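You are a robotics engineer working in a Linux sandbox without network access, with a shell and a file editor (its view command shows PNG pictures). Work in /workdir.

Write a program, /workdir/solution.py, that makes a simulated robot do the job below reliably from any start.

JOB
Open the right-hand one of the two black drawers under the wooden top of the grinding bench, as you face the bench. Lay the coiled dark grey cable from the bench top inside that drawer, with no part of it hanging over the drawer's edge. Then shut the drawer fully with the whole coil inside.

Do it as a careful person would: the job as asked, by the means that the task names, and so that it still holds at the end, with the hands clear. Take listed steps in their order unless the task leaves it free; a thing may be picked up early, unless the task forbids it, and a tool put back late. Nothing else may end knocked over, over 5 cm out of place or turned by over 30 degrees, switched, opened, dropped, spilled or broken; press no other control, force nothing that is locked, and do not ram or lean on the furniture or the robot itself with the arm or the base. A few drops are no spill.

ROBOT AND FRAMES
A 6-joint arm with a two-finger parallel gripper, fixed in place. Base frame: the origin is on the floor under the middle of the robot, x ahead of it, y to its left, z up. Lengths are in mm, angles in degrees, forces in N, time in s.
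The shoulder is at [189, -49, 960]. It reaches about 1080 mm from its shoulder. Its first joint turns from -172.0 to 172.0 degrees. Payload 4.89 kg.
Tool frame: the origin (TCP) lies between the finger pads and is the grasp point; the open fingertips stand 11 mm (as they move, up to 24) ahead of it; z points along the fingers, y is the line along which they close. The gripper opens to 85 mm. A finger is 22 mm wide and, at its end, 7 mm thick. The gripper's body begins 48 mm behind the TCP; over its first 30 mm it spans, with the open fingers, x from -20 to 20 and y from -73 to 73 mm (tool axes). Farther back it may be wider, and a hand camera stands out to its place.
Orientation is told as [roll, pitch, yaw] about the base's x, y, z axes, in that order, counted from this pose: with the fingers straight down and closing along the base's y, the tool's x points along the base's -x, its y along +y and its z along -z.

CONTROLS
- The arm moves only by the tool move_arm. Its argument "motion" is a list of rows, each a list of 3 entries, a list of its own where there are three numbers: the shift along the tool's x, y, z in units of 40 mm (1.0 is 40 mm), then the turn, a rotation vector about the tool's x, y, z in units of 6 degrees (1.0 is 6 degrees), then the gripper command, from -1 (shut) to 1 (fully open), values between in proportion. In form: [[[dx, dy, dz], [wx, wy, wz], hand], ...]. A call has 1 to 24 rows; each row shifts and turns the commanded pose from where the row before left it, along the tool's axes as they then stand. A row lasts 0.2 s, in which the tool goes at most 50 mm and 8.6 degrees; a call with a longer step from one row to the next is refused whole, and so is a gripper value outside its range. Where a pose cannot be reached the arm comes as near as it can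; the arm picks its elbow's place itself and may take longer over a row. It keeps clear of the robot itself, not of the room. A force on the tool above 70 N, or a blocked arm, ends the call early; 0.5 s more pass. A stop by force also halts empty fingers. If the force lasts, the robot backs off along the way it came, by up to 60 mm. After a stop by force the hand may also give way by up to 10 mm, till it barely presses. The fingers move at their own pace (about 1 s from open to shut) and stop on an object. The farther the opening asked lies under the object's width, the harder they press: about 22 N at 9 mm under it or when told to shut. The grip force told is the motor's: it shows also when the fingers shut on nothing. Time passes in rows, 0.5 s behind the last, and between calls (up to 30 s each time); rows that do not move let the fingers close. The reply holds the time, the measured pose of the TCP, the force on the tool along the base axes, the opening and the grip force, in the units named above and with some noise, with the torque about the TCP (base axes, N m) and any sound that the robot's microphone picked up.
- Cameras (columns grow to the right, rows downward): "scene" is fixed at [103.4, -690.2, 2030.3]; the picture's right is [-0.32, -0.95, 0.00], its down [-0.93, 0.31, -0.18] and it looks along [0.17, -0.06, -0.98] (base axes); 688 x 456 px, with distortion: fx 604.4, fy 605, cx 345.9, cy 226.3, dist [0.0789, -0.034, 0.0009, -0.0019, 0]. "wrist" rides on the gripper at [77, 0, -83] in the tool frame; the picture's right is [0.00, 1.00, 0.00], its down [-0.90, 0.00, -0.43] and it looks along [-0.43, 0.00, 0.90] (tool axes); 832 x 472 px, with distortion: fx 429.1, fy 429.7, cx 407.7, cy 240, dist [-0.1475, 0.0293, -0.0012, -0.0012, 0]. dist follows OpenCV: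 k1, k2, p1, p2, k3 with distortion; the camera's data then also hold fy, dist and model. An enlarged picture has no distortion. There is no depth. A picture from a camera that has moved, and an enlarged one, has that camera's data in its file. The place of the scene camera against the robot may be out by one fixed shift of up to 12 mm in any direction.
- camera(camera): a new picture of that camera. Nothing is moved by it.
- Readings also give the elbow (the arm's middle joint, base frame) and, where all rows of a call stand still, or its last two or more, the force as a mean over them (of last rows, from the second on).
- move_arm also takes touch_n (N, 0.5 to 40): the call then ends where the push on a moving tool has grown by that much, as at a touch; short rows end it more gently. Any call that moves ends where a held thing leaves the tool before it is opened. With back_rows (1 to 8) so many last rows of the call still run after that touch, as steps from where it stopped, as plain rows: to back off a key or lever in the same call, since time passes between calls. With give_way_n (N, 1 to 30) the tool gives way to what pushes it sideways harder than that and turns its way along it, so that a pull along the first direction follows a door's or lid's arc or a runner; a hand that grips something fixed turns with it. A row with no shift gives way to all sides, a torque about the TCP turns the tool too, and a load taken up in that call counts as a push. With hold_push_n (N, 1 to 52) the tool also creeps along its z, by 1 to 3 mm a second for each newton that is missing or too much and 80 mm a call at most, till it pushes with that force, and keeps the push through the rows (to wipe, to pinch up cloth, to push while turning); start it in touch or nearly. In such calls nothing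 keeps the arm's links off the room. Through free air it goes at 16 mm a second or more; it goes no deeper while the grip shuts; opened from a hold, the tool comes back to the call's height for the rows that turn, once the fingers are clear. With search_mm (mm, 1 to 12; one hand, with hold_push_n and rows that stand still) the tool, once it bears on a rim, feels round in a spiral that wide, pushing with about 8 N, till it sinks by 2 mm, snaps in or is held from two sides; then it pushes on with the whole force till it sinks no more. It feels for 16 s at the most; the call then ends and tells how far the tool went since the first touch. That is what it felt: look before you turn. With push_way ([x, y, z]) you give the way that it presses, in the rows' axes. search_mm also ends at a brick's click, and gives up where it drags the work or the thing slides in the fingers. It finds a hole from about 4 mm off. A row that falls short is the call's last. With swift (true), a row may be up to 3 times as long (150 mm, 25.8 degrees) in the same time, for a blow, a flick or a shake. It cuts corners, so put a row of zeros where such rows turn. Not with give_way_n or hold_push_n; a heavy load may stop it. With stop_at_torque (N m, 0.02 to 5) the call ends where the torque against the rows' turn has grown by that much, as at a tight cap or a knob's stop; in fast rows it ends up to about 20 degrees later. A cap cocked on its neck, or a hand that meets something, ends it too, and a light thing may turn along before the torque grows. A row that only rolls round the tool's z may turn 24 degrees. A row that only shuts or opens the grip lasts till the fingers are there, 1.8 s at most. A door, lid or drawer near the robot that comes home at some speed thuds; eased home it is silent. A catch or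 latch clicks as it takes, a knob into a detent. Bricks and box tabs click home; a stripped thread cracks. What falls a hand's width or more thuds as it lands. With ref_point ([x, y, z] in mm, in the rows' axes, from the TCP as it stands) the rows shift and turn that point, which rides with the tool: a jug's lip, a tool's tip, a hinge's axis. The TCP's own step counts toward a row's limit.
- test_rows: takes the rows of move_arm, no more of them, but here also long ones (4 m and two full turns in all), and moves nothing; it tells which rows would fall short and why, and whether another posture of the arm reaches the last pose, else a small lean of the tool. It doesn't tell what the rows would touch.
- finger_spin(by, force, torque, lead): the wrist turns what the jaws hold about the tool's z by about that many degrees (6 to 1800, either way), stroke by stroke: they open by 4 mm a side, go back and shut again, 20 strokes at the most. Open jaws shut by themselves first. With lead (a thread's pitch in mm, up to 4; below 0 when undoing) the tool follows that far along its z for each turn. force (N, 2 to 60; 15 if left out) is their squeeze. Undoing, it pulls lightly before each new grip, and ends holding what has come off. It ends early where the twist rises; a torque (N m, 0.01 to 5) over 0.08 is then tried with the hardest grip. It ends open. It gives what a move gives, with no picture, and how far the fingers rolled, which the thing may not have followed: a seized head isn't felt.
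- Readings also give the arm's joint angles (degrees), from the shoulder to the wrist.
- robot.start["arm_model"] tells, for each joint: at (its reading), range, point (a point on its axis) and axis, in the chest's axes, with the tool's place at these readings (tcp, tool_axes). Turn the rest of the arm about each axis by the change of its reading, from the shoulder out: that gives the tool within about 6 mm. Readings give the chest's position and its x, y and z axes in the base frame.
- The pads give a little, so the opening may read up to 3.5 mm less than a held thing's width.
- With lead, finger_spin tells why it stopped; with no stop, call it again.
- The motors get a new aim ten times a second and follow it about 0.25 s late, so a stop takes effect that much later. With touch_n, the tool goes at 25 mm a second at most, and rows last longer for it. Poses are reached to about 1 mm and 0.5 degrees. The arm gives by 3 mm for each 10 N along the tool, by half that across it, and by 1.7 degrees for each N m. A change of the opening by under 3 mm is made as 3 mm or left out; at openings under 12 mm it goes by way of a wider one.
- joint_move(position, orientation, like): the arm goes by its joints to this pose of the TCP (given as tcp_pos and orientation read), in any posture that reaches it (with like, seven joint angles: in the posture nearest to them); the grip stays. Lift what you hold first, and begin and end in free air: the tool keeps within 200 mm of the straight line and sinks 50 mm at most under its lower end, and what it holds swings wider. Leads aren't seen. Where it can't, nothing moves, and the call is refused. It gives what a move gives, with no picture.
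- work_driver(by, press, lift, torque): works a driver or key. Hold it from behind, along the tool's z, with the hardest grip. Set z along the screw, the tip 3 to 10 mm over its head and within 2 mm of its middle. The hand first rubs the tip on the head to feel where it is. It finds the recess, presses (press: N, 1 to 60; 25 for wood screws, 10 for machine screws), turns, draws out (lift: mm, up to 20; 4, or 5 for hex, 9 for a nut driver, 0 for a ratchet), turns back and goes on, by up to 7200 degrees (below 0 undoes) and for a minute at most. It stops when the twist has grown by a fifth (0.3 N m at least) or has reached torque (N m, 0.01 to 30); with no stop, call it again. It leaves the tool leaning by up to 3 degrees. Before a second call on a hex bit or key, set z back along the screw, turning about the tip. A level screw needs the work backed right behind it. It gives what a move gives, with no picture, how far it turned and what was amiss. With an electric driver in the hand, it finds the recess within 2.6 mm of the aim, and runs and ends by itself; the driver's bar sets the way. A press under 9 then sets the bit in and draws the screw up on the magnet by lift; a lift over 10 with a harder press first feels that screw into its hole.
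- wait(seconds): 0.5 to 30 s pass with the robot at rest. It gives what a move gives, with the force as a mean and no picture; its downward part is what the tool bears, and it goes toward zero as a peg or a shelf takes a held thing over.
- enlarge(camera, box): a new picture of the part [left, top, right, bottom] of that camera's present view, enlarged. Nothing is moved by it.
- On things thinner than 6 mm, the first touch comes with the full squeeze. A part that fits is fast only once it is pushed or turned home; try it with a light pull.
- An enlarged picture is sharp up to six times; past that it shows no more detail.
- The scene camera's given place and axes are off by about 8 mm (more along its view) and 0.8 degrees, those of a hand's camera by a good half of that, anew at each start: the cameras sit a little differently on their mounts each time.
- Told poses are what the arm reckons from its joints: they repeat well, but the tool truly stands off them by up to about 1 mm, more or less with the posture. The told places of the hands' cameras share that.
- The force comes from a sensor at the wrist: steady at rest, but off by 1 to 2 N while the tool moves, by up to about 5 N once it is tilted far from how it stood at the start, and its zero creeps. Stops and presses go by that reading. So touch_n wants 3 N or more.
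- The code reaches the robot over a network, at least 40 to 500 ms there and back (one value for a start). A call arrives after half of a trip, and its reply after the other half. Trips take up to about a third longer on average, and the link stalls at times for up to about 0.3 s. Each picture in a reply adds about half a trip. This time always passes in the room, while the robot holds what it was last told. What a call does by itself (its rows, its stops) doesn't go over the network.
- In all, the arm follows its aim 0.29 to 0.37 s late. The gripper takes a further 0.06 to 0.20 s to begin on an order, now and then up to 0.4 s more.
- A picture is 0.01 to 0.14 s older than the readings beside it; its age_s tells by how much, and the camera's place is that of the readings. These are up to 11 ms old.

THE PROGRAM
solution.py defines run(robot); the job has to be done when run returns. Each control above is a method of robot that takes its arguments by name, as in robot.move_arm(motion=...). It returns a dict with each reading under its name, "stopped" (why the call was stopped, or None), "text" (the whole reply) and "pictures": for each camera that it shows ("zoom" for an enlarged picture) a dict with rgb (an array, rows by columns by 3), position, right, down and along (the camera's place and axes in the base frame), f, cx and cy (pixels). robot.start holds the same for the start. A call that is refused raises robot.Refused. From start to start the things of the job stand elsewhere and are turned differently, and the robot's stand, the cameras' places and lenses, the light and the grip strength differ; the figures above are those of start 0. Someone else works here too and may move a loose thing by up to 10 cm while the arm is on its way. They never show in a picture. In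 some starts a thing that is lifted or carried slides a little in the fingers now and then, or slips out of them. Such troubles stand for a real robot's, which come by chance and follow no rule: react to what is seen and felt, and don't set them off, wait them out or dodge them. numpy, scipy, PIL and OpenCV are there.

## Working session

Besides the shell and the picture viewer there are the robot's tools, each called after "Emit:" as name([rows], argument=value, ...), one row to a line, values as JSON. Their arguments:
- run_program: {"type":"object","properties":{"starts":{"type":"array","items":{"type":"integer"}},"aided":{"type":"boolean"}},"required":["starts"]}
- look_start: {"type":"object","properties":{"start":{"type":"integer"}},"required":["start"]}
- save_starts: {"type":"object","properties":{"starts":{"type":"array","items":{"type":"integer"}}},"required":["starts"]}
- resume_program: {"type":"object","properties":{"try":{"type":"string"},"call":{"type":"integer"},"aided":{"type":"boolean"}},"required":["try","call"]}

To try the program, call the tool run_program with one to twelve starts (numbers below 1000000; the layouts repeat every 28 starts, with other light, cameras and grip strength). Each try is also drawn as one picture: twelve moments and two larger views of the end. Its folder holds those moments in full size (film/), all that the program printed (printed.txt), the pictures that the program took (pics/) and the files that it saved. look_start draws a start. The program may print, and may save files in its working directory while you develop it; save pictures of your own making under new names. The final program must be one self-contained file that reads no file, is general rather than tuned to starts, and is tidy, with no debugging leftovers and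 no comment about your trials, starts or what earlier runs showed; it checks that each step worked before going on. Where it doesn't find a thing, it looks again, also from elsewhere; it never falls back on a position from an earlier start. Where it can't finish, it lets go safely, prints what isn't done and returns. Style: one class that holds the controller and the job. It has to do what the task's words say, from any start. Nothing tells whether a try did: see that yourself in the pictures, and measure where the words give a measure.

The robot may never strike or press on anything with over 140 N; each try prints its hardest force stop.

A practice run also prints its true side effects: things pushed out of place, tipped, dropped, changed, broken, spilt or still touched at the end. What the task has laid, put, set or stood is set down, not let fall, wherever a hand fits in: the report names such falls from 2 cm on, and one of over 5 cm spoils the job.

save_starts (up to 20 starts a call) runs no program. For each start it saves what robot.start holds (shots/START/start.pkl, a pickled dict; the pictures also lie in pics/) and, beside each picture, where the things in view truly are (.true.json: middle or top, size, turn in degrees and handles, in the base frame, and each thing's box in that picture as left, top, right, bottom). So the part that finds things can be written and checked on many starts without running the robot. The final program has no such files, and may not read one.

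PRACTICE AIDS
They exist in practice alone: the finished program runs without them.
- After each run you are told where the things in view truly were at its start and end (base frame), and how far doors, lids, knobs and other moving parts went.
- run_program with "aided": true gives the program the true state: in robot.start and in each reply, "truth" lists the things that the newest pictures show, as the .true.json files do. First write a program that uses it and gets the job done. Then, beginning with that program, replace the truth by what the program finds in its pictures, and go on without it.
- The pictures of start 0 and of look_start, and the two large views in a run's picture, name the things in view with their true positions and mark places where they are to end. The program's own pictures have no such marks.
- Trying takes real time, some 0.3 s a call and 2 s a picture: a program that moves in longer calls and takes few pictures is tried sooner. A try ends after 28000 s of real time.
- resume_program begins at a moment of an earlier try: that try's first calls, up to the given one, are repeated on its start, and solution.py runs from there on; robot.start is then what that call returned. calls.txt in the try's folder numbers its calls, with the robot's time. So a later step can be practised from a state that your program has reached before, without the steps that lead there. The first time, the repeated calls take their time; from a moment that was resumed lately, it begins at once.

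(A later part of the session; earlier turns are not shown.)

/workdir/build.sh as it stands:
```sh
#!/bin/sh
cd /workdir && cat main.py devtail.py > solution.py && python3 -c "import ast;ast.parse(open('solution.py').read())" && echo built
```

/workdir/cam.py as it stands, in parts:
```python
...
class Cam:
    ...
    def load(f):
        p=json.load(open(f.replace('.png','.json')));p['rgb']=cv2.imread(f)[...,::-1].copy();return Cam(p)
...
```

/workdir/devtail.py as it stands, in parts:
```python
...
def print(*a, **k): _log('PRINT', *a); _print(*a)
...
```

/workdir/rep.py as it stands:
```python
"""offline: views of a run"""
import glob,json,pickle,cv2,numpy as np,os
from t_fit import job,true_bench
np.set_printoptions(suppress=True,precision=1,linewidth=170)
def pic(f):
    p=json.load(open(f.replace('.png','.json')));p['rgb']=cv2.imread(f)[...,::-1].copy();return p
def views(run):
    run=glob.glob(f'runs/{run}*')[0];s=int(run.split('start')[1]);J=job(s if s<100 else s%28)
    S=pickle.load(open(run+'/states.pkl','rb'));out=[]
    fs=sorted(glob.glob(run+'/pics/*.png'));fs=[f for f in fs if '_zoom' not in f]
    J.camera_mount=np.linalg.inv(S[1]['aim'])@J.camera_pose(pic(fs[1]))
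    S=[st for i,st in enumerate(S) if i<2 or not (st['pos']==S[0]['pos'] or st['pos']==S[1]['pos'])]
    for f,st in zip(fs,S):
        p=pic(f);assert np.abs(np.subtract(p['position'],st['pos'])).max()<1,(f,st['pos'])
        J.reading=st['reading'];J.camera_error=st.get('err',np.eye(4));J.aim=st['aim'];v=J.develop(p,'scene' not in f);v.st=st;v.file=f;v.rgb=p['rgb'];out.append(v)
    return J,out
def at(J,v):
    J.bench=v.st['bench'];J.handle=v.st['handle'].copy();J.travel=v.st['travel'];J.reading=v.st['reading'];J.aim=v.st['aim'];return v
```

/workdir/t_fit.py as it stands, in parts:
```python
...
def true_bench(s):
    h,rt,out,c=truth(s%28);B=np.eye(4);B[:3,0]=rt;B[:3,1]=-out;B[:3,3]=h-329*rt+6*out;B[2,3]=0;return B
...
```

View /workdir/viz/b.png

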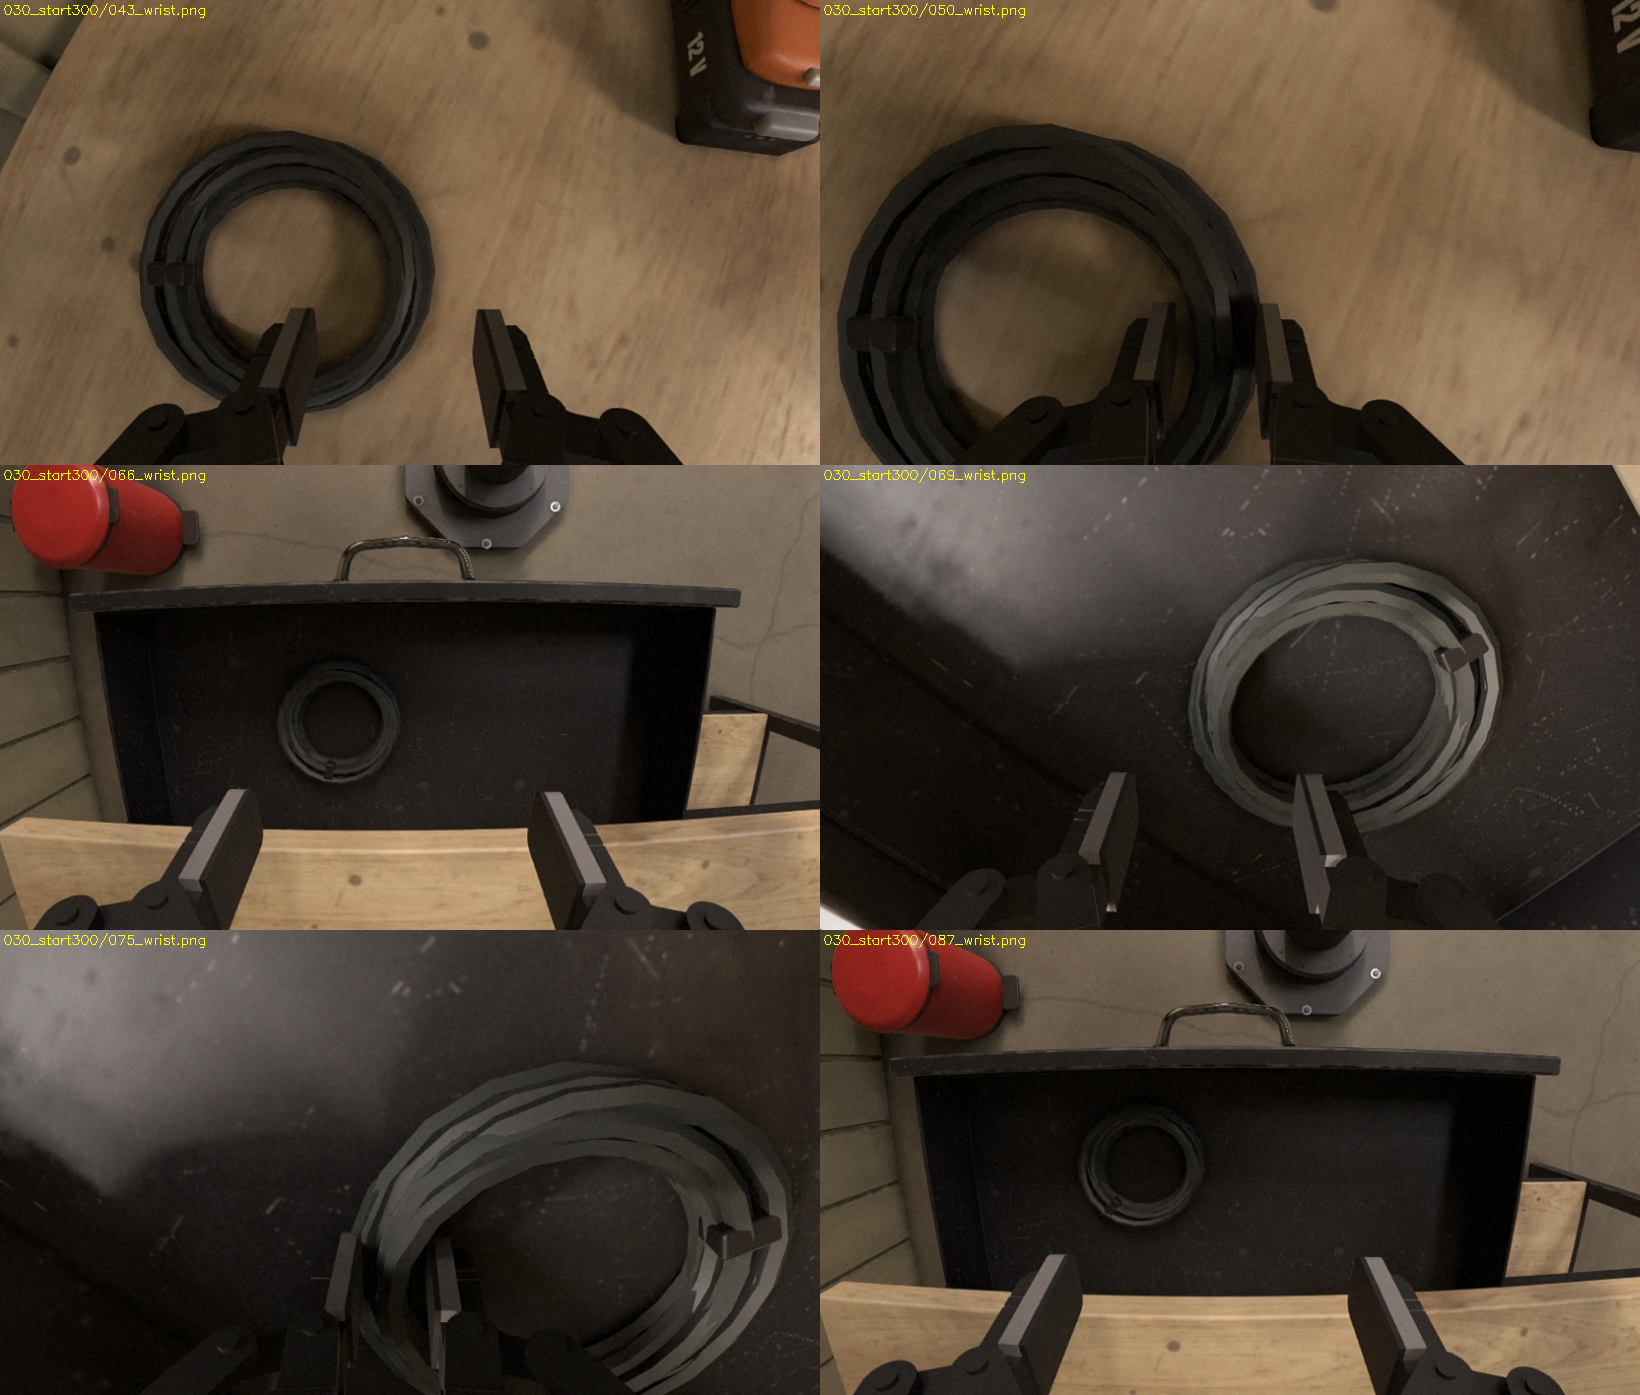

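View /workdir/viz/a.png

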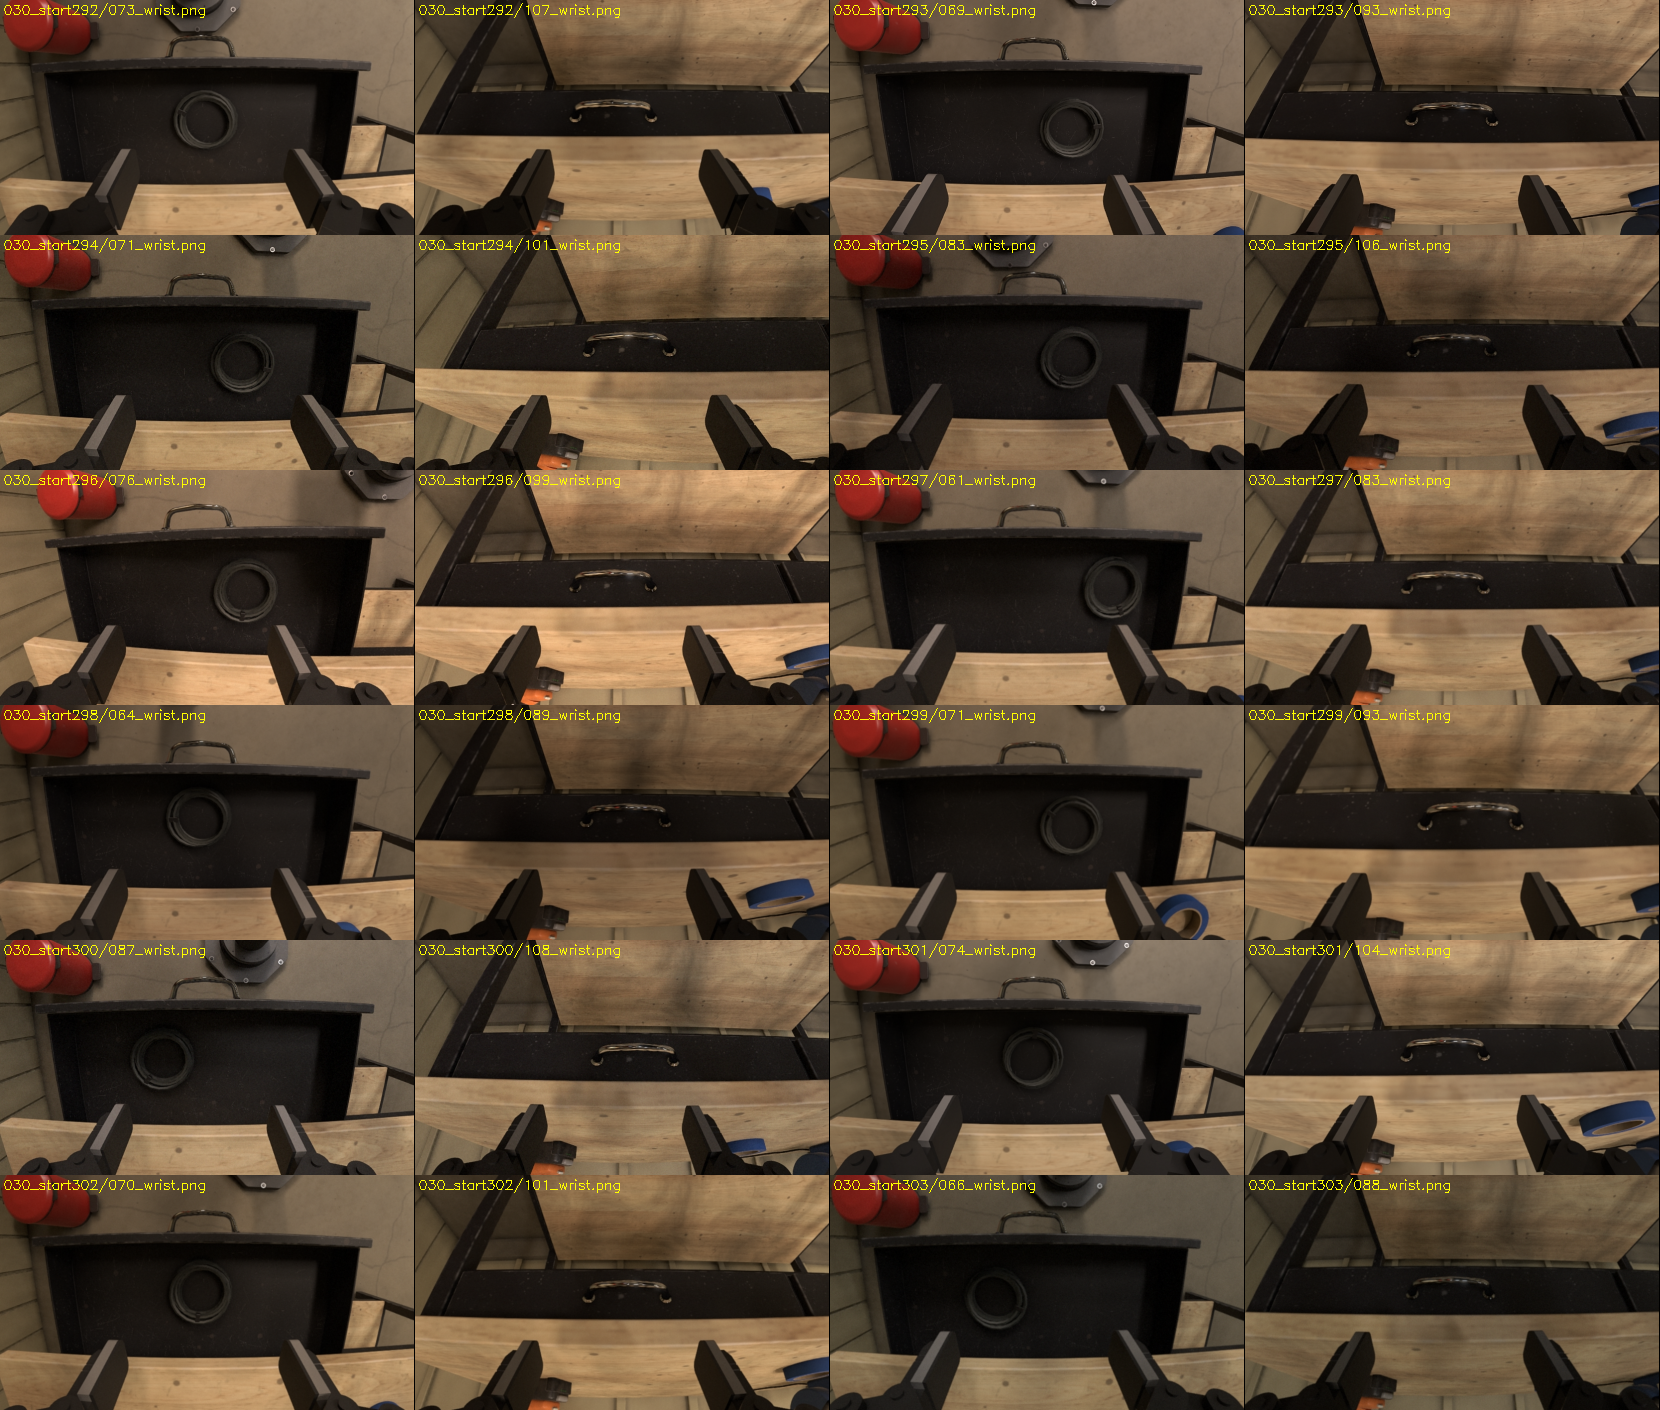

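```bash
cd /workdir; cp main.py main_030.py; ./build.sh
```

```text
built
```

Emit:
run_program(starts=[300])

```text
start 300: the program ran to its end; ended at 202 s after 95 calls; force stops 0; side effects: none; picture: runs/031_start300/film.png
truly, at the start (base frame, mm): right grinding bench drawer middle [719.0, 396.0, 778.0], slid to 0.0 (shut 0.0, open 415.0); coiled grey lead middle [875.0, 596.0, 911.0], turned 70.0 degrees
truly, at the end (base frame, mm): right grinding bench drawer middle [719.0, 395.0, 778.0], slid to 0.3 (shut 0.0, open 415.0); cordless drill middle [888.0, 316.0, 1011.0], turned 155.0 degrees
truly, parts that move: right grinding bench drawer slides from 0 (shut) to 415 (open) mm: 0 at the start, 0 to 288.4 on the way, 0.3 at the end
Trouble while trying to lay the coil in it: the coil slipped out of the fingers.
Trouble while trying to lay the coil in it: the fingers did not close round the coil's wall.
The coil lies in the right-hand drawer, and the drawer is shut.
```

```bash
cd /workdir; cp main.py solution.py; grep -n "" runs/031_start300/log.txt | sed -n '/hover_over_coil/,$p' | cut -c1-260 | head -70
```

```text
68:  = hover_over_coil([294.6 439.7 911. ]) -> NS grip [204.   1.  32.] c [298.2 437.7 911. ] drop [ 384.2 -144.4  774.1]  [0.4s] travel 290.0
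69:#34 t72 move_arm 2  p[296.5 375.8 981.7] F[-1.  -0.1 -0.6] op 52.0 gf 0.0 q[  34   66   21  107  116 -130]
70:#35 t76 move_arm 20 {'touch_n': 5} p[312.4 383.  923.6] F[-0.6 -0.3 -0.3] op 52.0 gf 0.0 q[  33   69   24  113  116 -130] STOP stopped in row 20: the force on the tool changed by as much as was ask
71:#36 t77 move_arm 1  p[310.8 381.6 928.4] F[-0.6  0.3 -1. ] op 52.0 gf 0.0 q[  33   68   24  113  116 -130]
72:#37 t79 move_arm 1  p[310.7 381.7 928.7] F[-0.4  1.8 -0.8] op 26.8 gf 29.2 q[  33   69   24  112  116 -130]
73:#38 camera {'camera': 'wrist'}
74:  = ring_search(NS, arr(472, 832), [-750.00, -20], [750.00, 650.00], 911.00, fn) -> [[303. 445. 911.], 0.64]  [0.0s] travel 290.0
75:  = coil_on_top(NS, 0.40) -> [298.4 440.1 911. ]  [0.0s] travel 290.0
76:  = grip_coil(NS grip [204.   1.  32.] c [298.2 437.7 911. ] drop [ 384.2 -144.4  774.1]) -> None  [0.1s] travel 290.0
77:#39 t80 move_arm 3  p[289.1 375.6 996.7] F[-0.7  0.1 -4.5] op 26.8 gf 28.8 q[  34   67   17  103  116 -129]
78:#40 t85 move_arm 22  p[ 384.4 -144.4  999.9] F[ 0.4  1.  -5.1] op 22.4 gf 28.7 q[ 14   4 113 118 122 -91]
79:  = carry_coil(P[289.7 376.2 997.4], P[ 384.2 -144.4 1000. ]) -> None  [0.0s] travel 290.0
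80:#41 t87 move_arm 5  p[ 384.7 -144.3  899.3] F[ 0.5  0.2 -4.8] op 22.4 gf 28.8 q[ 14  13 121 134 122 -91]
81:  = carry_coil(P[ 384.2 -144.4  899.1]) -> None  [0.0s] travel 290.0
82:#42 t90 move_arm 23 {'touch_n': 8} p[ 385.1 -144.5  850.4] F[ 0.3  0.4 -5.2] op 22.1 gf 28.5 q[ 14  19 123 142 122 -91] STOP stopped in row 10: the force on the tool changed by as much as was ask
83:#43 t91 move_arm 1  p[ 384.3 -143.6  853.6] F[ 0.4  0.1 -5.5] op 22.1 gf 28.8 q[ 14  18 123 142 122 -90]
84:#44 t93 move_arm 7 {'touch_n': 10} p[ 399.5 -118.4  853.8] F[ 0.1  0.3 -5.4] op 22.1 gf 28.4 q[ 14  21 118 140 122 -91]
85:#45 t97 move_arm 16 {'touch_n': 28} p[ 385.1 -141.9  794.6] F[ 1.   0.4 -1.4] op 0.0 gf 22.8 q[ 14  26 124 151 122 -91] STOP stopped in row 12: the held thing left the tool; the commanded pose is TXT stopped in row 12: the held thing left the tool; the comm
86:  ! lay_coil: RuntimeError the coil slipped out of the fingers
87:  ! move_coil: RuntimeError the coil slipped out of the fingers
88:  ! stow_coil: RuntimeError the coil slipped out of the fingers
89:PRINT Trouble while trying to lay the coil in it: the coil slipped out of the fingers.
90:#46 t99 move_arm 1  p[ 385.1 -141.9  794.6] F[ 0.8  0.6 -1.7] op 42.4 gf 0.1 q[ 14  26 124 151 122 -91]
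91:#47 t101 move_arm 9  p[ 384.3 -142.8  999.8] F[ 0.3  0.5 -2.4] op 42.4 gf 0.1 q[ 14   4 113 118 122 -91]
92:  = let_go() -> None  [0.0s] travel 290.0
93:  = open_drawer() -> None  [0.0s] travel 290.0
94:#48 t103 move_arm 1  p[ 384.6 -143.1  999.9] F[ 0.2  0.8 -2.5] op 84.8 gf 0.0 q[ 14   4 113 118 122 -91]
95:#49 t105 move_arm 10  p[ 332.5 -157.7 1121. ] F[ 1.1  0.  -1. ] op 84.8 gf 0.0 q[  7  -2  94  82  98 -37]
96:#50 camera {'camera': 'wrist'}
97:  = look_at([331.02, -124.00, 800], 440, 13) -> NS  [0.1s] travel 290.0
98:  = drawer_travel(NS) -> 290.00  [0.0s] travel 290.0
99:  = ring_search(NS, arr(472, 832), [  82. -167.], [580. 130.], 757.73, fn) -> [[400.  -89.  757.7], 0.98]  [0.0s] travel 290.0
100:  = coil_in_drawer(NS) -> [400.  -89.  757.7]  [0.0s] travel 290.0
101:  = plan_pick([400.  -89.  757.7], arr(3, 15)) -> NS grip [132.  -1.   0.] c [400.  -89.  757.7] drop [ 372.5 -139.   772. ]  [0.3s] travel 290.0
102:  = map_things([400.  -89.  757.7]) -> None  [0.1s] travel 290.0
103:  = plan_pick([400.  -89.  757.7], arr(3, 15), None) -> NS grip [132.  -1.   0.] c [400.  -89.  757.7] drop [ 372.5 -139.   772. ]  [0.3s] travel 290.0
104:  = choose_pick([400.  -89.  757.7], None) -> NS grip [132.  -1.   0.] c [400.  -89.  757.7] drop [ 372.5 -139.   772. ]  [0.3s] travel 290.0
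105:#51 t111 move_arm 20  p[ 358.8 -125.8  841.5] F[-0.7  0.3 -0.2] op 52.0 gf 0.1 q[  2  14 124 138  90  96]
106:#52 camera {'camera': 'wrist'}
107:  = ring_search(NS, arr(472, 832), [  82. -167.], [580. 130.], 757.73, fn) -> [[406.  -89.  757.7], 0.76]  [0.0s] travel 290.0
108:  = coil_in_drawer(NS, 0.35) -> [406.  -89.  757.7]  [0.0s] travel 290.0
109:  = hover_over_coil([400.  -89.  757.7]) -> NS grip [132.  -1.   0.] c [406.  -89.  757.7] drop [ 372.5 -139.   772. ]  [0.4s] travel 290.0
110:#53 t112 move_arm 2  p[ 364.3 -126.   826.5] F[-0.6 -0.   0.6] op 52.0 gf 0.1 q[  2  16 124 140  90  95]
111:#54 t117 move_arm 19 {'touch_n': 5} p[ 365.5 -125.9  768. ] F[0.1 0.2 1.4] op 52.0 gf 0.3 q[  2  24 126 150  90  95] STOP stopped in row 19: the force on the tool changed by as much as was ask
112:#55 t118 move_arm 1  p[ 365.3 -126.1  773.1] F[-0.1  0.1 -0.4] op 52.0 gf 0.0 q[  2  23 126 149  90  95]
113:#56 t120 move_arm 1  p[ 364.8 -125.7  773.7] F[-2.4  0.5  1.6] op 25.2 gf 28.5 q[  2  23 126 149  90  95]
114:#57 camera {'camera': 'wrist'}
115:  = ring_search(NS, arr(472, 832), [  82. -167.], [580. 130.], 757.73, fn) -> [[ 304.  -134.   757.7], 0.37]  [0.0s] travel 290.0
116:  = coil_in_drawer(NS, 0.35) -> [ 304.  -134.   757.7]  [0.0s] travel 290.0
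117:#58 t121 move_arm 1  p[ 365.1 -126.   773.7] F[-0.4 -0.1 -0.3] op 52.8 gf 0.1 q[  2  23 126 149  90  95]
118:#59 t123 move_arm 5  p[ 359.2 -126.6  841.9] F[-0.4  0.4 -0.2] op 52.8 gf 0.0 q[  2  14 124 138  90  95]
119:  ! grip_coil: RuntimeError the fingers did not close round the coil's wall
120:  ! move_coil: RuntimeError the fingers did not close round the coil's wall
121:  ! stow_coil: RuntimeError the fingers did not close round the coil's wall
122:PRINT Trouble while trying to lay the coil in it: the fingers did not close round the coil's wall.
123:  = let_go() -> None  [0.0s] travel 290.0
124:  = open_drawer() -> None  [0.0s] travel 290.0
125:#60 t124 move_arm 1  p[ 359.3 -126.5  841.8] F[ 0.1  0.2 -0.1] op 85.3 gf 0.0 q[  2  14 124 138  90  95]
126:#61 t129 move_arm 20  p[ 333.1 -157.6 1121. ] F[ 0.3  0.6 -1. ] op 85.3 gf 0.0 q[  7  -2  94  82  98 -38]
127:#62 camera {'camera': 'wrist'}
128:  = look_at([331.02, -124.00, 800], 440, 13) -> NS  [0.1s] travel 290.0
129:  = drawer_travel(NS) -> 290.00  [0.0s] travel 290.0
130:  = ring_search(NS, arr(472, 832), [  82. -167.], [580. 130.], 757.73, fn) -> [[409.  -92.  757.7], 1.00]  [0.0s] travel 290.0
131:  = coil_in_drawer(NS) -> [409.  -92.  757.7]  [0.0s] travel 290.0
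132:  = plan_pick([409.  -92.  757.7], arr(3, 15)) -> NS grip [84.  1.  0.] c [409.  -92.  757.7] drop [372.5 -93.  772. ]  [0.3s] travel 290.0
133:  = map_things([409.  -92.  757.7]) -> None  [0.1s] travel 290.0
134:  = plan_pick([409.  -92.  757.7], arr(3, 15), None) -> NS grip [84.  1.  0.] c [409.  -92.  757.7] drop [372.5 -93.  772. ]  [0.3s] travel 290.0
135:  = choose_pick([409.  -92.  757.7], None) -> NS grip [84.  1.  0.] c [409.  -92.  757.7] drop [372.5 -93.  772. ]  [0.3s] travel 290.0
136:#63 t132 move_arm 9  p[353.9 -85.9 841.9] F[-0.1  0.4 -0.2] op 52.5 gf 0.0 q[  6  17 118 136  90 -33]
137:#64 camera {'camera': 'wrist'}
```

```bash
cd /workdir; cat t_pick.py | head -60; echo ------; cat t_cases.py | head -60; echo -----; cat lib.py | head -60; ls shots | head -50 | tr '\n' ' '; sed -n '137,175p' runs/031_start300/log.txt | cut -c1-200
```

```text
from rep import *
J,V=views('025_start156');at(J,V[7]);J.top_views=[V[2],V[3],V[6],V[7]]
for v in J.top_views[:2]: v.pose=v.pose@V[7].st['err']
c=J.coil_on_top(V[7]);J.map_things(c);print(c,J.on_bench(J.shift(*J.shoulder))[:3,3])
grips = J.combinations(np.arange(0, 360, 12), (-1, 1), (0, 8, 16, 24, 32, 40, 48, 56))
shafts = J.raised(J.wall_pose(grips, c), np.linspace(0, J.HOVER, 5))
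room = J.path_clearance(shafts, J.WALL_GAP, touching=True)
print('reachable',np.isfinite(room).sum(),'clear',(room>2).sum())
joints=J.solve(shafts[:,-1])
cost = (grips[2] / 2 - np.minimum(room, 25) + np.abs(joints[:, 5]) / 40 + np.maximum(25 - joints[:, 2], 0) / 2)
for b in J.cheapest(cost,room>-50,60):
    d=J.plan_setting_down(grips[:,b],shafts[b,-1]) 
    print(grips[:,b],f'{room[b]:.0f} {cost[b]:.0f}',joints[b].round(),None if d is None else d[1][:3,3])
import cv2
m=(J.room_on_top<=0);h=(m*np.arange(1,31)).max(-1)
cv2.imwrite('viz/a.png',cv2.resize(cv2.applyColorMap((h.T[::-1]*8).astype(np.uint8),cv2.COLORMAP_JET),None,fx=6,fy=6,interpolation=0))
------
"""collect route problems round the drawer for all layouts"""
import sys,time,pickle,numpy as np
sys.argv+=['x','x'];from t_fit import job,true_bench
cases=[]
rng=np.random.default_rng(1)
for s in range(28):
    J=job(s);J.bench=true_bench(s);J.travel=0.;J.reading=dict(J.reading)
    def look(*a,**k):
        got=[];lf=J.look_from;J.look_from=lambda p:got.append(p);J.look_at(*a,**k);J.look_from=lf;return J.solve(got[0][0])
    q=look(J.HANDLE+[0,0,30],300,58,0,slack=7);close=q;gap=85
    for ends in (J.OPEN_TRAVELS,[0.0]):
        goal=None
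        for _ in range(8):
            if goal in ends: break
            legs=J.drawer_legs(J.stages(ends));g=legs[0][0];ng=50 if g[3] else 36
            cases.append((s,J.travel,q,J.solve(J.drawer_pose(g,J.travel,48)),gap,ng))
            goal=J.travel=legs[-1][1];q=J.solve(J.drawer_pose(legs[-1][0],J.travel,48));gap=ng
        n=look([J.handle[0],J.handle[1]+15-J.travel/2,800],440,13,slack=9) if goal else close
        cases.append((s,J.travel,q,n,gap,85 if J.clearance(q[None],85)>10 else gap));q=n;gap=85
pickle.dump(cases,open('cases.pkl','wb'));print(len(cases))
-----
import numpy as np, pickle, threading, os
_t=threading.Timer(600,lambda:os._exit(3));_t.daemon=True;_t.start()
from scipy.spatial.transform import Rotation as Rot
R0=np.diag([-1.,1,-1]); UP=np.array([0,0,1.])
def rot_of(o): return Rot.from_euler('xyz',o,degrees=True).as_matrix()@R0
def ori_of(R): return Rot.from_matrix(R@R0.T).as_euler('xyz',degrees=True)
class Dev:
    def __init__(s,robot):
        s.robot=robot; s.last=robot.start; s.hand=1.0; s.n=0; s.sync()
    def sync(s): s.cmd=(np.array(s.last['tcp_pos']),rot_of(s.last['orientation']))
    def pose(s): return s.cmd
    def note(s,tag,r):
        s.last=r
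        print(tag,'t',r['time_s'],r['tcp_pos'],r['orientation'],'F',r['ft_force'],'M',r['moment'],'op',r['opening'],r['grasp_force'],'q',r['joint angles'],'stop',r['stopped'],list(r.get('pictures',{})))
        return r
    def rows(s,p1,R1,step=40,turn=7,hand=None):
        p0,Ra=s.pose()
        if hand is not None: s.hand=hand
        rv=Rot.from_matrix(Ra.T@R1).as_rotvec()
        n=max(1,int(np.ceil(max(np.linalg.norm(p1-p0)/step,np.degrees(np.linalg.norm(rv))/turn))))
        rows=[]
        for i in range(n):
            Ri=Ra@Rot.from_rotvec(rv*i/n).as_matrix()
            rows.append([(Ri.T@(p1-p0)/n/40).tolist(),(np.degrees(rv)/n/6).tolist(),s.hand])
        return rows
    def go(s,p1,R1=None,step=40,turn=7,hand=None,**k):
        if R1 is None: R1=s.pose()[1]
        rows=s.rows(np.array(p1,float),R1,step,turn,hand)
        for i in range(0,len(rows),24):
            r=s.note('go',s.robot.move_arm(motion=rows[i:i+24],**k))
            if r['stopped']: s.sync();return r
        s.cmd=(np.array(p1,float),R1)
        return r
    def grip(s,h):
        s.hand=h
        return s.note('grip',s.robot.move_arm(motion=[[[0,0,0],[0,0,0],h]]))
    def snap(s,cam='wrist'):
        r=s.robot.camera(camera=cam)
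        pickle.dump(r,open(f'snap{s.n:02d}.pkl','wb')); s.n+=1
        return r
def rx(a): return Rot.from_euler('x',a,degrees=True).as_matrix()
def ry(a): return Rot.from_euler('y',a,degrees=True).as_matrix()
def rz(a): return Rot.from_euler('z',a,degrees=True).as_matrix()
def fk(q):
    q1,q2,q4,q5,q6,q7=q; s=np.radians
    A=rz(q1);B=A@ry(q2+q4-q5);R=B@rx(90-q6)@R0@rz(q7)
    p=np.array([60,0,960.])+A@[425*np.sin(s(q2))+392*np.sin(s(q2+q4)),134,425*np.cos(s(q2))+392*np.cos(s(q2+q4))]+B[:,0]*100+242*R[:,2]
    return p,R
def ik(p,R):
    W=p-242*R[:,2]-[60,0,960];rho=np.hypot(*W[:2])
    q1=np.degrees(np.arctan2(W[1],W[0])-np.arcsin(134/rho));M=rz(-q1)@R@R0
    psi=np.degrees(np.arcsin(M[1,2]));phi=np.degrees(np.arctan2(M[0,2],M[2,2]))
    N=rx(psi)@ry(-phi)@M;q7=-np.degrees(np.arctan2(N[1,0],N[0,0]))
    w=rz(-q1)@W-ry(phi)[:,0]*100;c=(w[0]**2+w[2]**2-425**2-392**2)/(2*425*392)
    q4=np.arccos(c);q2=np.degrees(np.arctan2(w[0],w[2])-np.arctan2(392*np.sin(q4),425+392*np.cos(q4)));q4=np.degrees(q4)
    return np.array([q1,q2,q4,q2+q4-phi,90+psi,q7])
def qof(r): return np.delete(np.array(r['joint angles']),2)
def follow(d,poses,**k):
    p0,Ra=d.pose();rows=[]
    for p,R in poses:
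0 1 10 11 12 13 14 15 16 17 18 19 2 20 21 22 23 24 25 26 27 28 29 3 30 31 32 33 34 35 36 37 38 39 4 40 41 42 43 44 45 46 47 48 49 5 50 51 52 53 #64 camera {'camera': 'wrist'}
  = ring_search(NS, arr(472, 832), [  82. -167.], [580. 130.], 757.73, fn) -> [[412.  -92.  757.7], 0.84]  [0.0s] travel 290.0
  = coil_in_drawer(NS, 0.35) -> [412.  -92.  757.7]  [0.0s] travel 290.0
  = hover_over_coil([409.  -92.  757.7]) -> NS grip [84.  1.  0.] c [412.  -92.  757.7] drop [372.5 -93.  772. ]  [0.4s] travel 290.0
#65 t134 move_arm 2  p[357.  -85.8 826.5] F[0.1 0.1 0.2] op 52.5 gf 0.0 q[  6  19 119 138  90 -33]
#66 t138 move_arm 19 {'touch_n': 5} p[357.5 -85.4 767.6] F[-0.3 -0.6  1. ] op 52.5 gf 0.1 q[  6  27 121 148  90 -33] STOP stopped in row 19: the force on the tool changed by as much as was ask
#67 t139 move_arm 1  p[357.2 -85.3 773.1] F[-0.2  0.4 -0.8] op 52.5 gf 0.0 q[  6  26 121 147  90 -33]
#68 t140 move_arm 1  p[357.  -84.9 773.7] F[-1.3  2.5  1.1] op 25.2 gf 28.6 q[  6  26 121 147  90 -33]
#69 camera {'camera': 'wrist'}
  = ring_search(NS, arr(472, 832), [  82. -167.], [580. 130.], 757.73, fn) -> [[427.  -98.  757.7], 0.52]  [0.0s] travel 290.0
  = coil_in_drawer(NS, 0.35) -> [427.  -98.  757.7]  [0.0s] travel 290.0
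  = grip_coil(NS grip [84.  1.  0.] c [412.  -92.  757.7] drop [372.5 -93.  772. ]) -> None  [0.1s] travel 290.0
#70 t142 move_arm 3  p[354.  -85.9 841.9] F[ 0.1  0.6 -3.8] op 25.2 gf 29.1 q[  6  17 119 136  90 -33]
#71 t144 move_arm 7  p[ 372.5  -93.4 1000.5] F[-0.2 -0.1 -4. ] op 25.2 gf 29.1 q[  4   5 106 112  90 -11]
  = carry_coil(P[353.3 -86.1 842. ], P[ 372.5  -93.  1000. ]) -> None  [0.0s] travel 290.0
#72 t146 move_arm 5  p[373.1 -92.2 896.9] F[-0.2  0.2 -3.2] op 25.2 gf 28.7 q[  4  12 115 128  90 -11]
  = carry_coil(P[372.5 -93.  897. ]) -> None  [0.0s] travel 290.0
#73 t152 move_arm 23 {'touch_n': 8} p[373.6 -92.  773.6] F[-0.2 -0.2 -3. ] op 25.2 gf 29.3 q[  4  26 121 147  90 -11] STOP stopped in row 23: the force on the tool changed by as much as was ask
#74 t153 move_arm 1  p[373.7 -91.9 773.7] F[-0.1 -0.2  0. ] op 42.4 gf 0.0 q[  4  26 121 147  90 -11]
#75 t156 move_arm 10  p[372.2 -93.4 999.4] F[-0.4  0.1 -0.6] op 42.4 gf 0.1 q[  4   5 107 112  90 -11]
  = lay_coil([84.  1.  0.], P[372.5 -93.  772. ]) -> True  [0.0s] travel 290.0
  = move_coil([409.  -92.  757.7]) -> True  [0.5s] travel 290.0
#76 t158 move_arm 1  p[372.2 -93.4 999.6] F[-0.5 -0.2 -0.7] op 85.3 gf 0.0 q[  4   5 107 112  90 -11]
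#77 t159 move_arm 5  p[ 333.2 -157.8 1120.2] F[ 0.5  0.5 -1. ] op 85.3 gf 0.1 q[  6  -3  94  82  98 -37]
#78 camera {'camera': 'wrist'}
  = look_at([331.02, -124.00, 800], 440, 13) -> NS  [0.1s] travel 290.0
  = drawer_travel(NS) -> 290.00  [0.0s] travel 290.0
  = ring_search(NS, arr(472, 832), [  82. -167.], [580. 130.], 757.73, fn) -> [[ 418.  -125.   757.7], 0.98]  [0.0s] travel 290.0
  = coil_in_drawer(NS) -> [ 418.  -125.   757.7]  [0.0s] travel 290.0
  = stow_coil() -> None  [1.0s] travel 290.0
  = drawer_legs([0.00, 60.00, 100.00, 135.00, 165.00]) -> [[[52. 20.  1.  0.], 62.14], [[78.  0.  1.  0.], 0.00]]  [0.1s] travel 290.0
#79 t163 move_arm 15  p[ 351.1 -323.4  827.8] F[-0.3 -1.1  4.2] op 35.6 gf 0.0 q[-61   1 152 110  52 -42]
#80 t166 move_arm 10 {'touch_n': 8} p[ 334.2 -288.   799.6] F[-0.4 -1.4  4.1] op 35.6 gf 0.2 q[-54  10 155 127  47 -35]
#81 t168 move_arm 1  p[ 334.4 -286.9  800.6] F[-0.6  1.5  9.1] op 11.7 gf 28.6 q[-54  10 155 126  47 -35]
  = take_drawer([52. 20.  1.  0.]) -> None  [0.0s] travel 290.0
#82 t171 move_arm 8 {'touch_n': 25} p[ 334.1 -213.6  800.6] F[-4.1 -6.7  9. ] op 11.7 gf 28.5 q[-39  18 152 146  39 -14]
#83 t175 move_arm 8 {'touch_n': 25} p[ 333.5 -138.1  800.6] F[-4.7 -6.5  7.9] op 11.7 gf 28.8 q[-25  27 147 167  35   7]
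#84 t179 move_arm 8 {'touch_n': 25} p[333.  -61.6 800.7] F[-3.9 -5.   6.8] op 11.7 gf 29.1 q[-14  34 137 181  36  26]
  = slide_drawer([52. 20.  1.  0.], 62.14) -> None  [0.0s] travel 62.1
```

```bash
cd /workdir; cat t_fit.py | head -30; echo ----; cat rep.py; echo ----; ls shots/0 shots/0/pics 2>/dev/null; python3 - <<'E'
import json,glob
f=glob.glob('shots/20/**/*scene*.true.json',recursive=True);print(f);print(open(f[0]).read()[:1500])
E
echo; for r in runs/*/log.txt; do awk -v r=$r '/= grip_coil/{g=1} g&&/move_arm/{for(i=1;i<=NF;i++) if($i=="op"){o=o" "$(i+1)}; n++} n>=3{print r,o; exit}' $r; done | awk '{d=$2-$4; if (d>1.0||d<-1.0) print}' | head -30; ls runs/*/log.txt | wc -l
```

```text
import pickle,time,sys,types,numpy as np,cv2
from cam import truth
from main import CableJob
def job(s):
    r=types.SimpleNamespace(start=pickle.load(open(f'shots/{s}/start.pkl','rb')));return CableJob(r)
def true_bench(s):
    h,rt,out,c=truth(s%28);B=np.eye(4);B[:3,0]=rt;B[:3,1]=-out;B[:3,3]=h-329*rt+6*out;B[2,3]=0;return B
if __name__=='__main__':
    t=time.time();ims=[]
    for s in range(int(sys.argv[1]),100,int(sys.argv[2])):
        J=job(s);P=J.robot.start['pictures'];V=J.first_views
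        m=J.search_bench(V);E=np.linalg.inv(true_bench(s))@J.bench;e=J.place(E,J.HANDLE[None])[0]-J.HANDLE;a=np.degrees(np.arctan2(E[1,0],E[0,0]))
        if abs(a)>2 or abs(e[0])>40 or abs(e[1])>30: print(s,'ang %.1f'%a,e[:2].round(),flush=True)
    print(time.time()-t)
----
"""offline: views of a run"""
import glob,json,pickle,cv2,numpy as np,os
from t_fit import job,true_bench
np.set_printoptions(suppress=True,precision=1,linewidth=170)
def pic(f):
    p=json.load(open(f.replace('.png','.json')));p['rgb']=cv2.imread(f)[...,::-1].copy();return p
def views(run):
    run=glob.glob(f'runs/{run}*')[0];s=int(run.split('start')[1]);J=job(s if s<100 else s%28)
    S=pickle.load(open(run+'/states.pkl','rb'));out=[]
    fs=sorted(glob.glob(run+'/pics/*.png'));fs=[f for f in fs if '_zoom' not in f]
    J.camera_mount=np.linalg.inv(S[1]['aim'])@J.camera_pose(pic(fs[1]))
    S=[st for i,st in enumerate(S) if i<2 or not (st['pos']==S[0]['pos'] or st['pos']==S[1]['pos'])]
    for f,st in zip(fs,S):
        p=pic(f);assert np.abs(np.subtract(p['position'],st['pos'])).max()<1,(f,st['pos'])
        J.reading=st['reading'];J.camera_error=st.get('err',np.eye(4));J.aim=st['aim'];v=J.develop(p,'scene' not in f);v.st=st;v.file=f;v.rgb=p['rgb'];out.append(v)
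    return J,out
def at(J,v):
    J.bench=v.st['bench'];J.handle=v.st['handle'].copy();J.travel=v.st['travel'];J.reading=v.st['reading'];J.aim=v.st['aim'];return v
----
shots/0:
pics
start.pkl

shots/0/pics:
000_scene.json
000_scene.png
000_scene.true.json
000_wrist.json
000_wrist.png
000_wrist.true.json
['shots/20/pics/000_scene.true.json']
{"time_s": 0.0, "things": [{"name": "right grinding bench drawer", "centre": [719.0, 396.0, 778.0], "handles": [[590.0, 267.0, 798.0]], "moves": "slides", "axis": [-0.71, -0.71, 0.0], "now": 0.0, "shut_open": [0.0, 415.0]}, {"name": "coiled grey lead", "centre": [875.0, 596.0, 911.0], "size": [154.0, 154.0, 28.0], "yaw": 70.0, "tilt": 0, "foot_top_z": [897.0, 925.0], "box": [527, 129, 597, 192]}]}

runs/016_start16/log.txt  26.4 24.8 24.8
runs/022_start0/log.txt  26.6 26.6 23.0
runs/022_start11/log.txt  21.6 21.6 49.7
runs/022_start16/log.txt  21.6 21.6 50.1
runs/022_start2/log.txt  22.8 22.8 50.0
runs/022_start3/log.txt  21.6 21.6 50.0
runs/022_start5/log.txt  25.8 25.1 50.5
runs/023_start13/log.txt  21.6 21.6 50.0
runs/023_start2/log.txt  22.8 22.8 50.0
runs/023_start5/log.txt  25.8 25.8 50.2
runs/023_start9/log.txt  22.4 22.4 49.8
runs/031_start300/log.txt  26.8 22.4 22.4
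116
```

```bash
cd /workdir; cat > t_tape.py <<'E'
import glob,json,re,numpy as np
from t_fit import job,true_bench
np.set_printoptions(suppress=True,precision=0)
tape={}
for f in glob.glob('shots/*/pics/*.true.json'):
    s=int(f.split('/')[1])
    for t in json.load(open(f))['things']:
        if 'tape' in t['name']:
            p=np.linalg.inv(true_bench(s))@[*t['centre'],1];tape.setdefault(s%28,[]).append((p[:2],t['size']))
print({k:v[0][0] for k,v in sorted(tape.items())},list(tape.values())[0][0][1])
num=r'\[\s*([-\d.]+)\s+([-\d.]+)\s+([-\d.]+)\s*\]'
for f in sorted(glob.glob('runs/02[4-9]*/log.txt')+glob.glob('runs/031*/log.txt')):
    s=int(re.search(r'start(\d+)',f)[1]);T=open(f).read()
    m=re.search(r'= grip_coil\(NS grip '+num+' c '+num+' drop '+num,T)
    if not m or s%28 not in tape: continue
    g,c,d=np.array(m.groups(),float).reshape(3,3)
    tcp=c[:2]+56*np.array([-np.sin(np.radians(g[0])),np.cos(np.radians(g[0]))])
    way=np.linspace(tcp,d[:2],50);t=tape[s%28][0][0]
    print(s,s%28,g,'coil',c[:2],'drop',d[:2],'tape',t,'min TCP-tape %.0f'%np.linalg.norm(way-t,axis=1).min())
E
timeout 120 python3 t_tape.py
```

```text
{1: array([ 50., 205.]), 6: array([ 50., 121.]), 8: array([-123.,  150.]), 9: array([-31., 150.]), 10: array([50., 72.]), 11: array([103., 150.]), 16: array([-91., 150.]), 19: array([50., 45.]), 21: array([50., 71.]), 25: array([-55., 150.])} [112.0, 112.0, 25.0]
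141 1 [120.  -1.  24.] coil [178. 417.] drop [182. -94.] tape [ 50. 205.] min TCP-tape 99
149 9 [216.  -1.   0.] coil [246. 129.] drop [ 281. -129.] tape [-31. 150.] min TCP-tape 316
151 11 [204.  -1.   0.] coil [273. 303.] drop [ 284. -129.] tape [103. 150.] min TCP-tape 189
159 19 [180.  -1.   0.] coil [227.  99.] drop [ 193. -129.] tape [50. 45.] min TCP-tape 174
161 21 [60.  1.  0.] coil [296.  74.] drop [190. -93.] tape [50. 71.] min TCP-tape 180
165 25 [96. -1. 16.] coil [ 64. 346.] drop [ 181. -111.] tape [-55. 150.] min TCP-tape 127
148 8 [144.  -1.   8.] coil [239. 277.] drop [ 193. -131.] tape [-123.  150.] min TCP-tape 326
150 10 [120.  -1.  16.] coil [123. 234.] drop [ 179. -111.] tape [50. 72.] min TCP-tape 65
189 21 [60.  1.  0.] coil [293.  73.] drop [190. -93.] tape [50. 71.] min TCP-tape 179
156 16 [252.   1.  40.] coil [ 35. 327.] drop [198. -71.] tape [-91. 150.] min TCP-tape 217
169 1 [108.  -1.  16.] coil [182. 418.] drop [ 181. -111.] tape [ 50. 205.] min TCP-tape 98
184 16 [252.   1.  40.] coil [ 36. 323.] drop [201. -71.] tape [-91. 150.] min TCP-tape 217
193 25 [96. -1. 16.] coil [ 60. 341.] drop [ 183. -111.] tape [-55. 150.] min TCP-tape 124
212 16 [252.   1.  40.] coil [ 38. 328.] drop [197. -71.] tape [-91. 150.] min TCP-tape 219
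1 1 [84. -1. 24.] coil [178. 419.] drop [173. 227.] tape [ 50. 205.] min TCP-tape 125
16 16 [96. -1. 32.] coil [ 35. 334.] drop [-22. 210.] tape [-91. 150.] min TCP-tape 92
6 6 [120.  -1.  16.] coil [280. 268.] drop [238. 188.] tape [ 50. 121.] min TCP-tape 199
11 11 [204.  -1.   0.] coil [276. 301.] drop [ 280. -129.] tape [103. 150.] min TCP-tape 190
25 25 [96. -1. 16.] coil [ 58. 342.] drop [ 278. -111.] tape [-55. 150.] min TCP-tape 147
8 8 [132.  -1.   8.] coil [239. 278.] drop [ 193. -131.] tape [-123.  150.] min TCP-tape 319
```

```bash
cd /workdir; cmp main.py solution.py && cmp solution.py runs/030_start292/solution.py && echo "clean final file in place"
```

```text
clean final file in place
```

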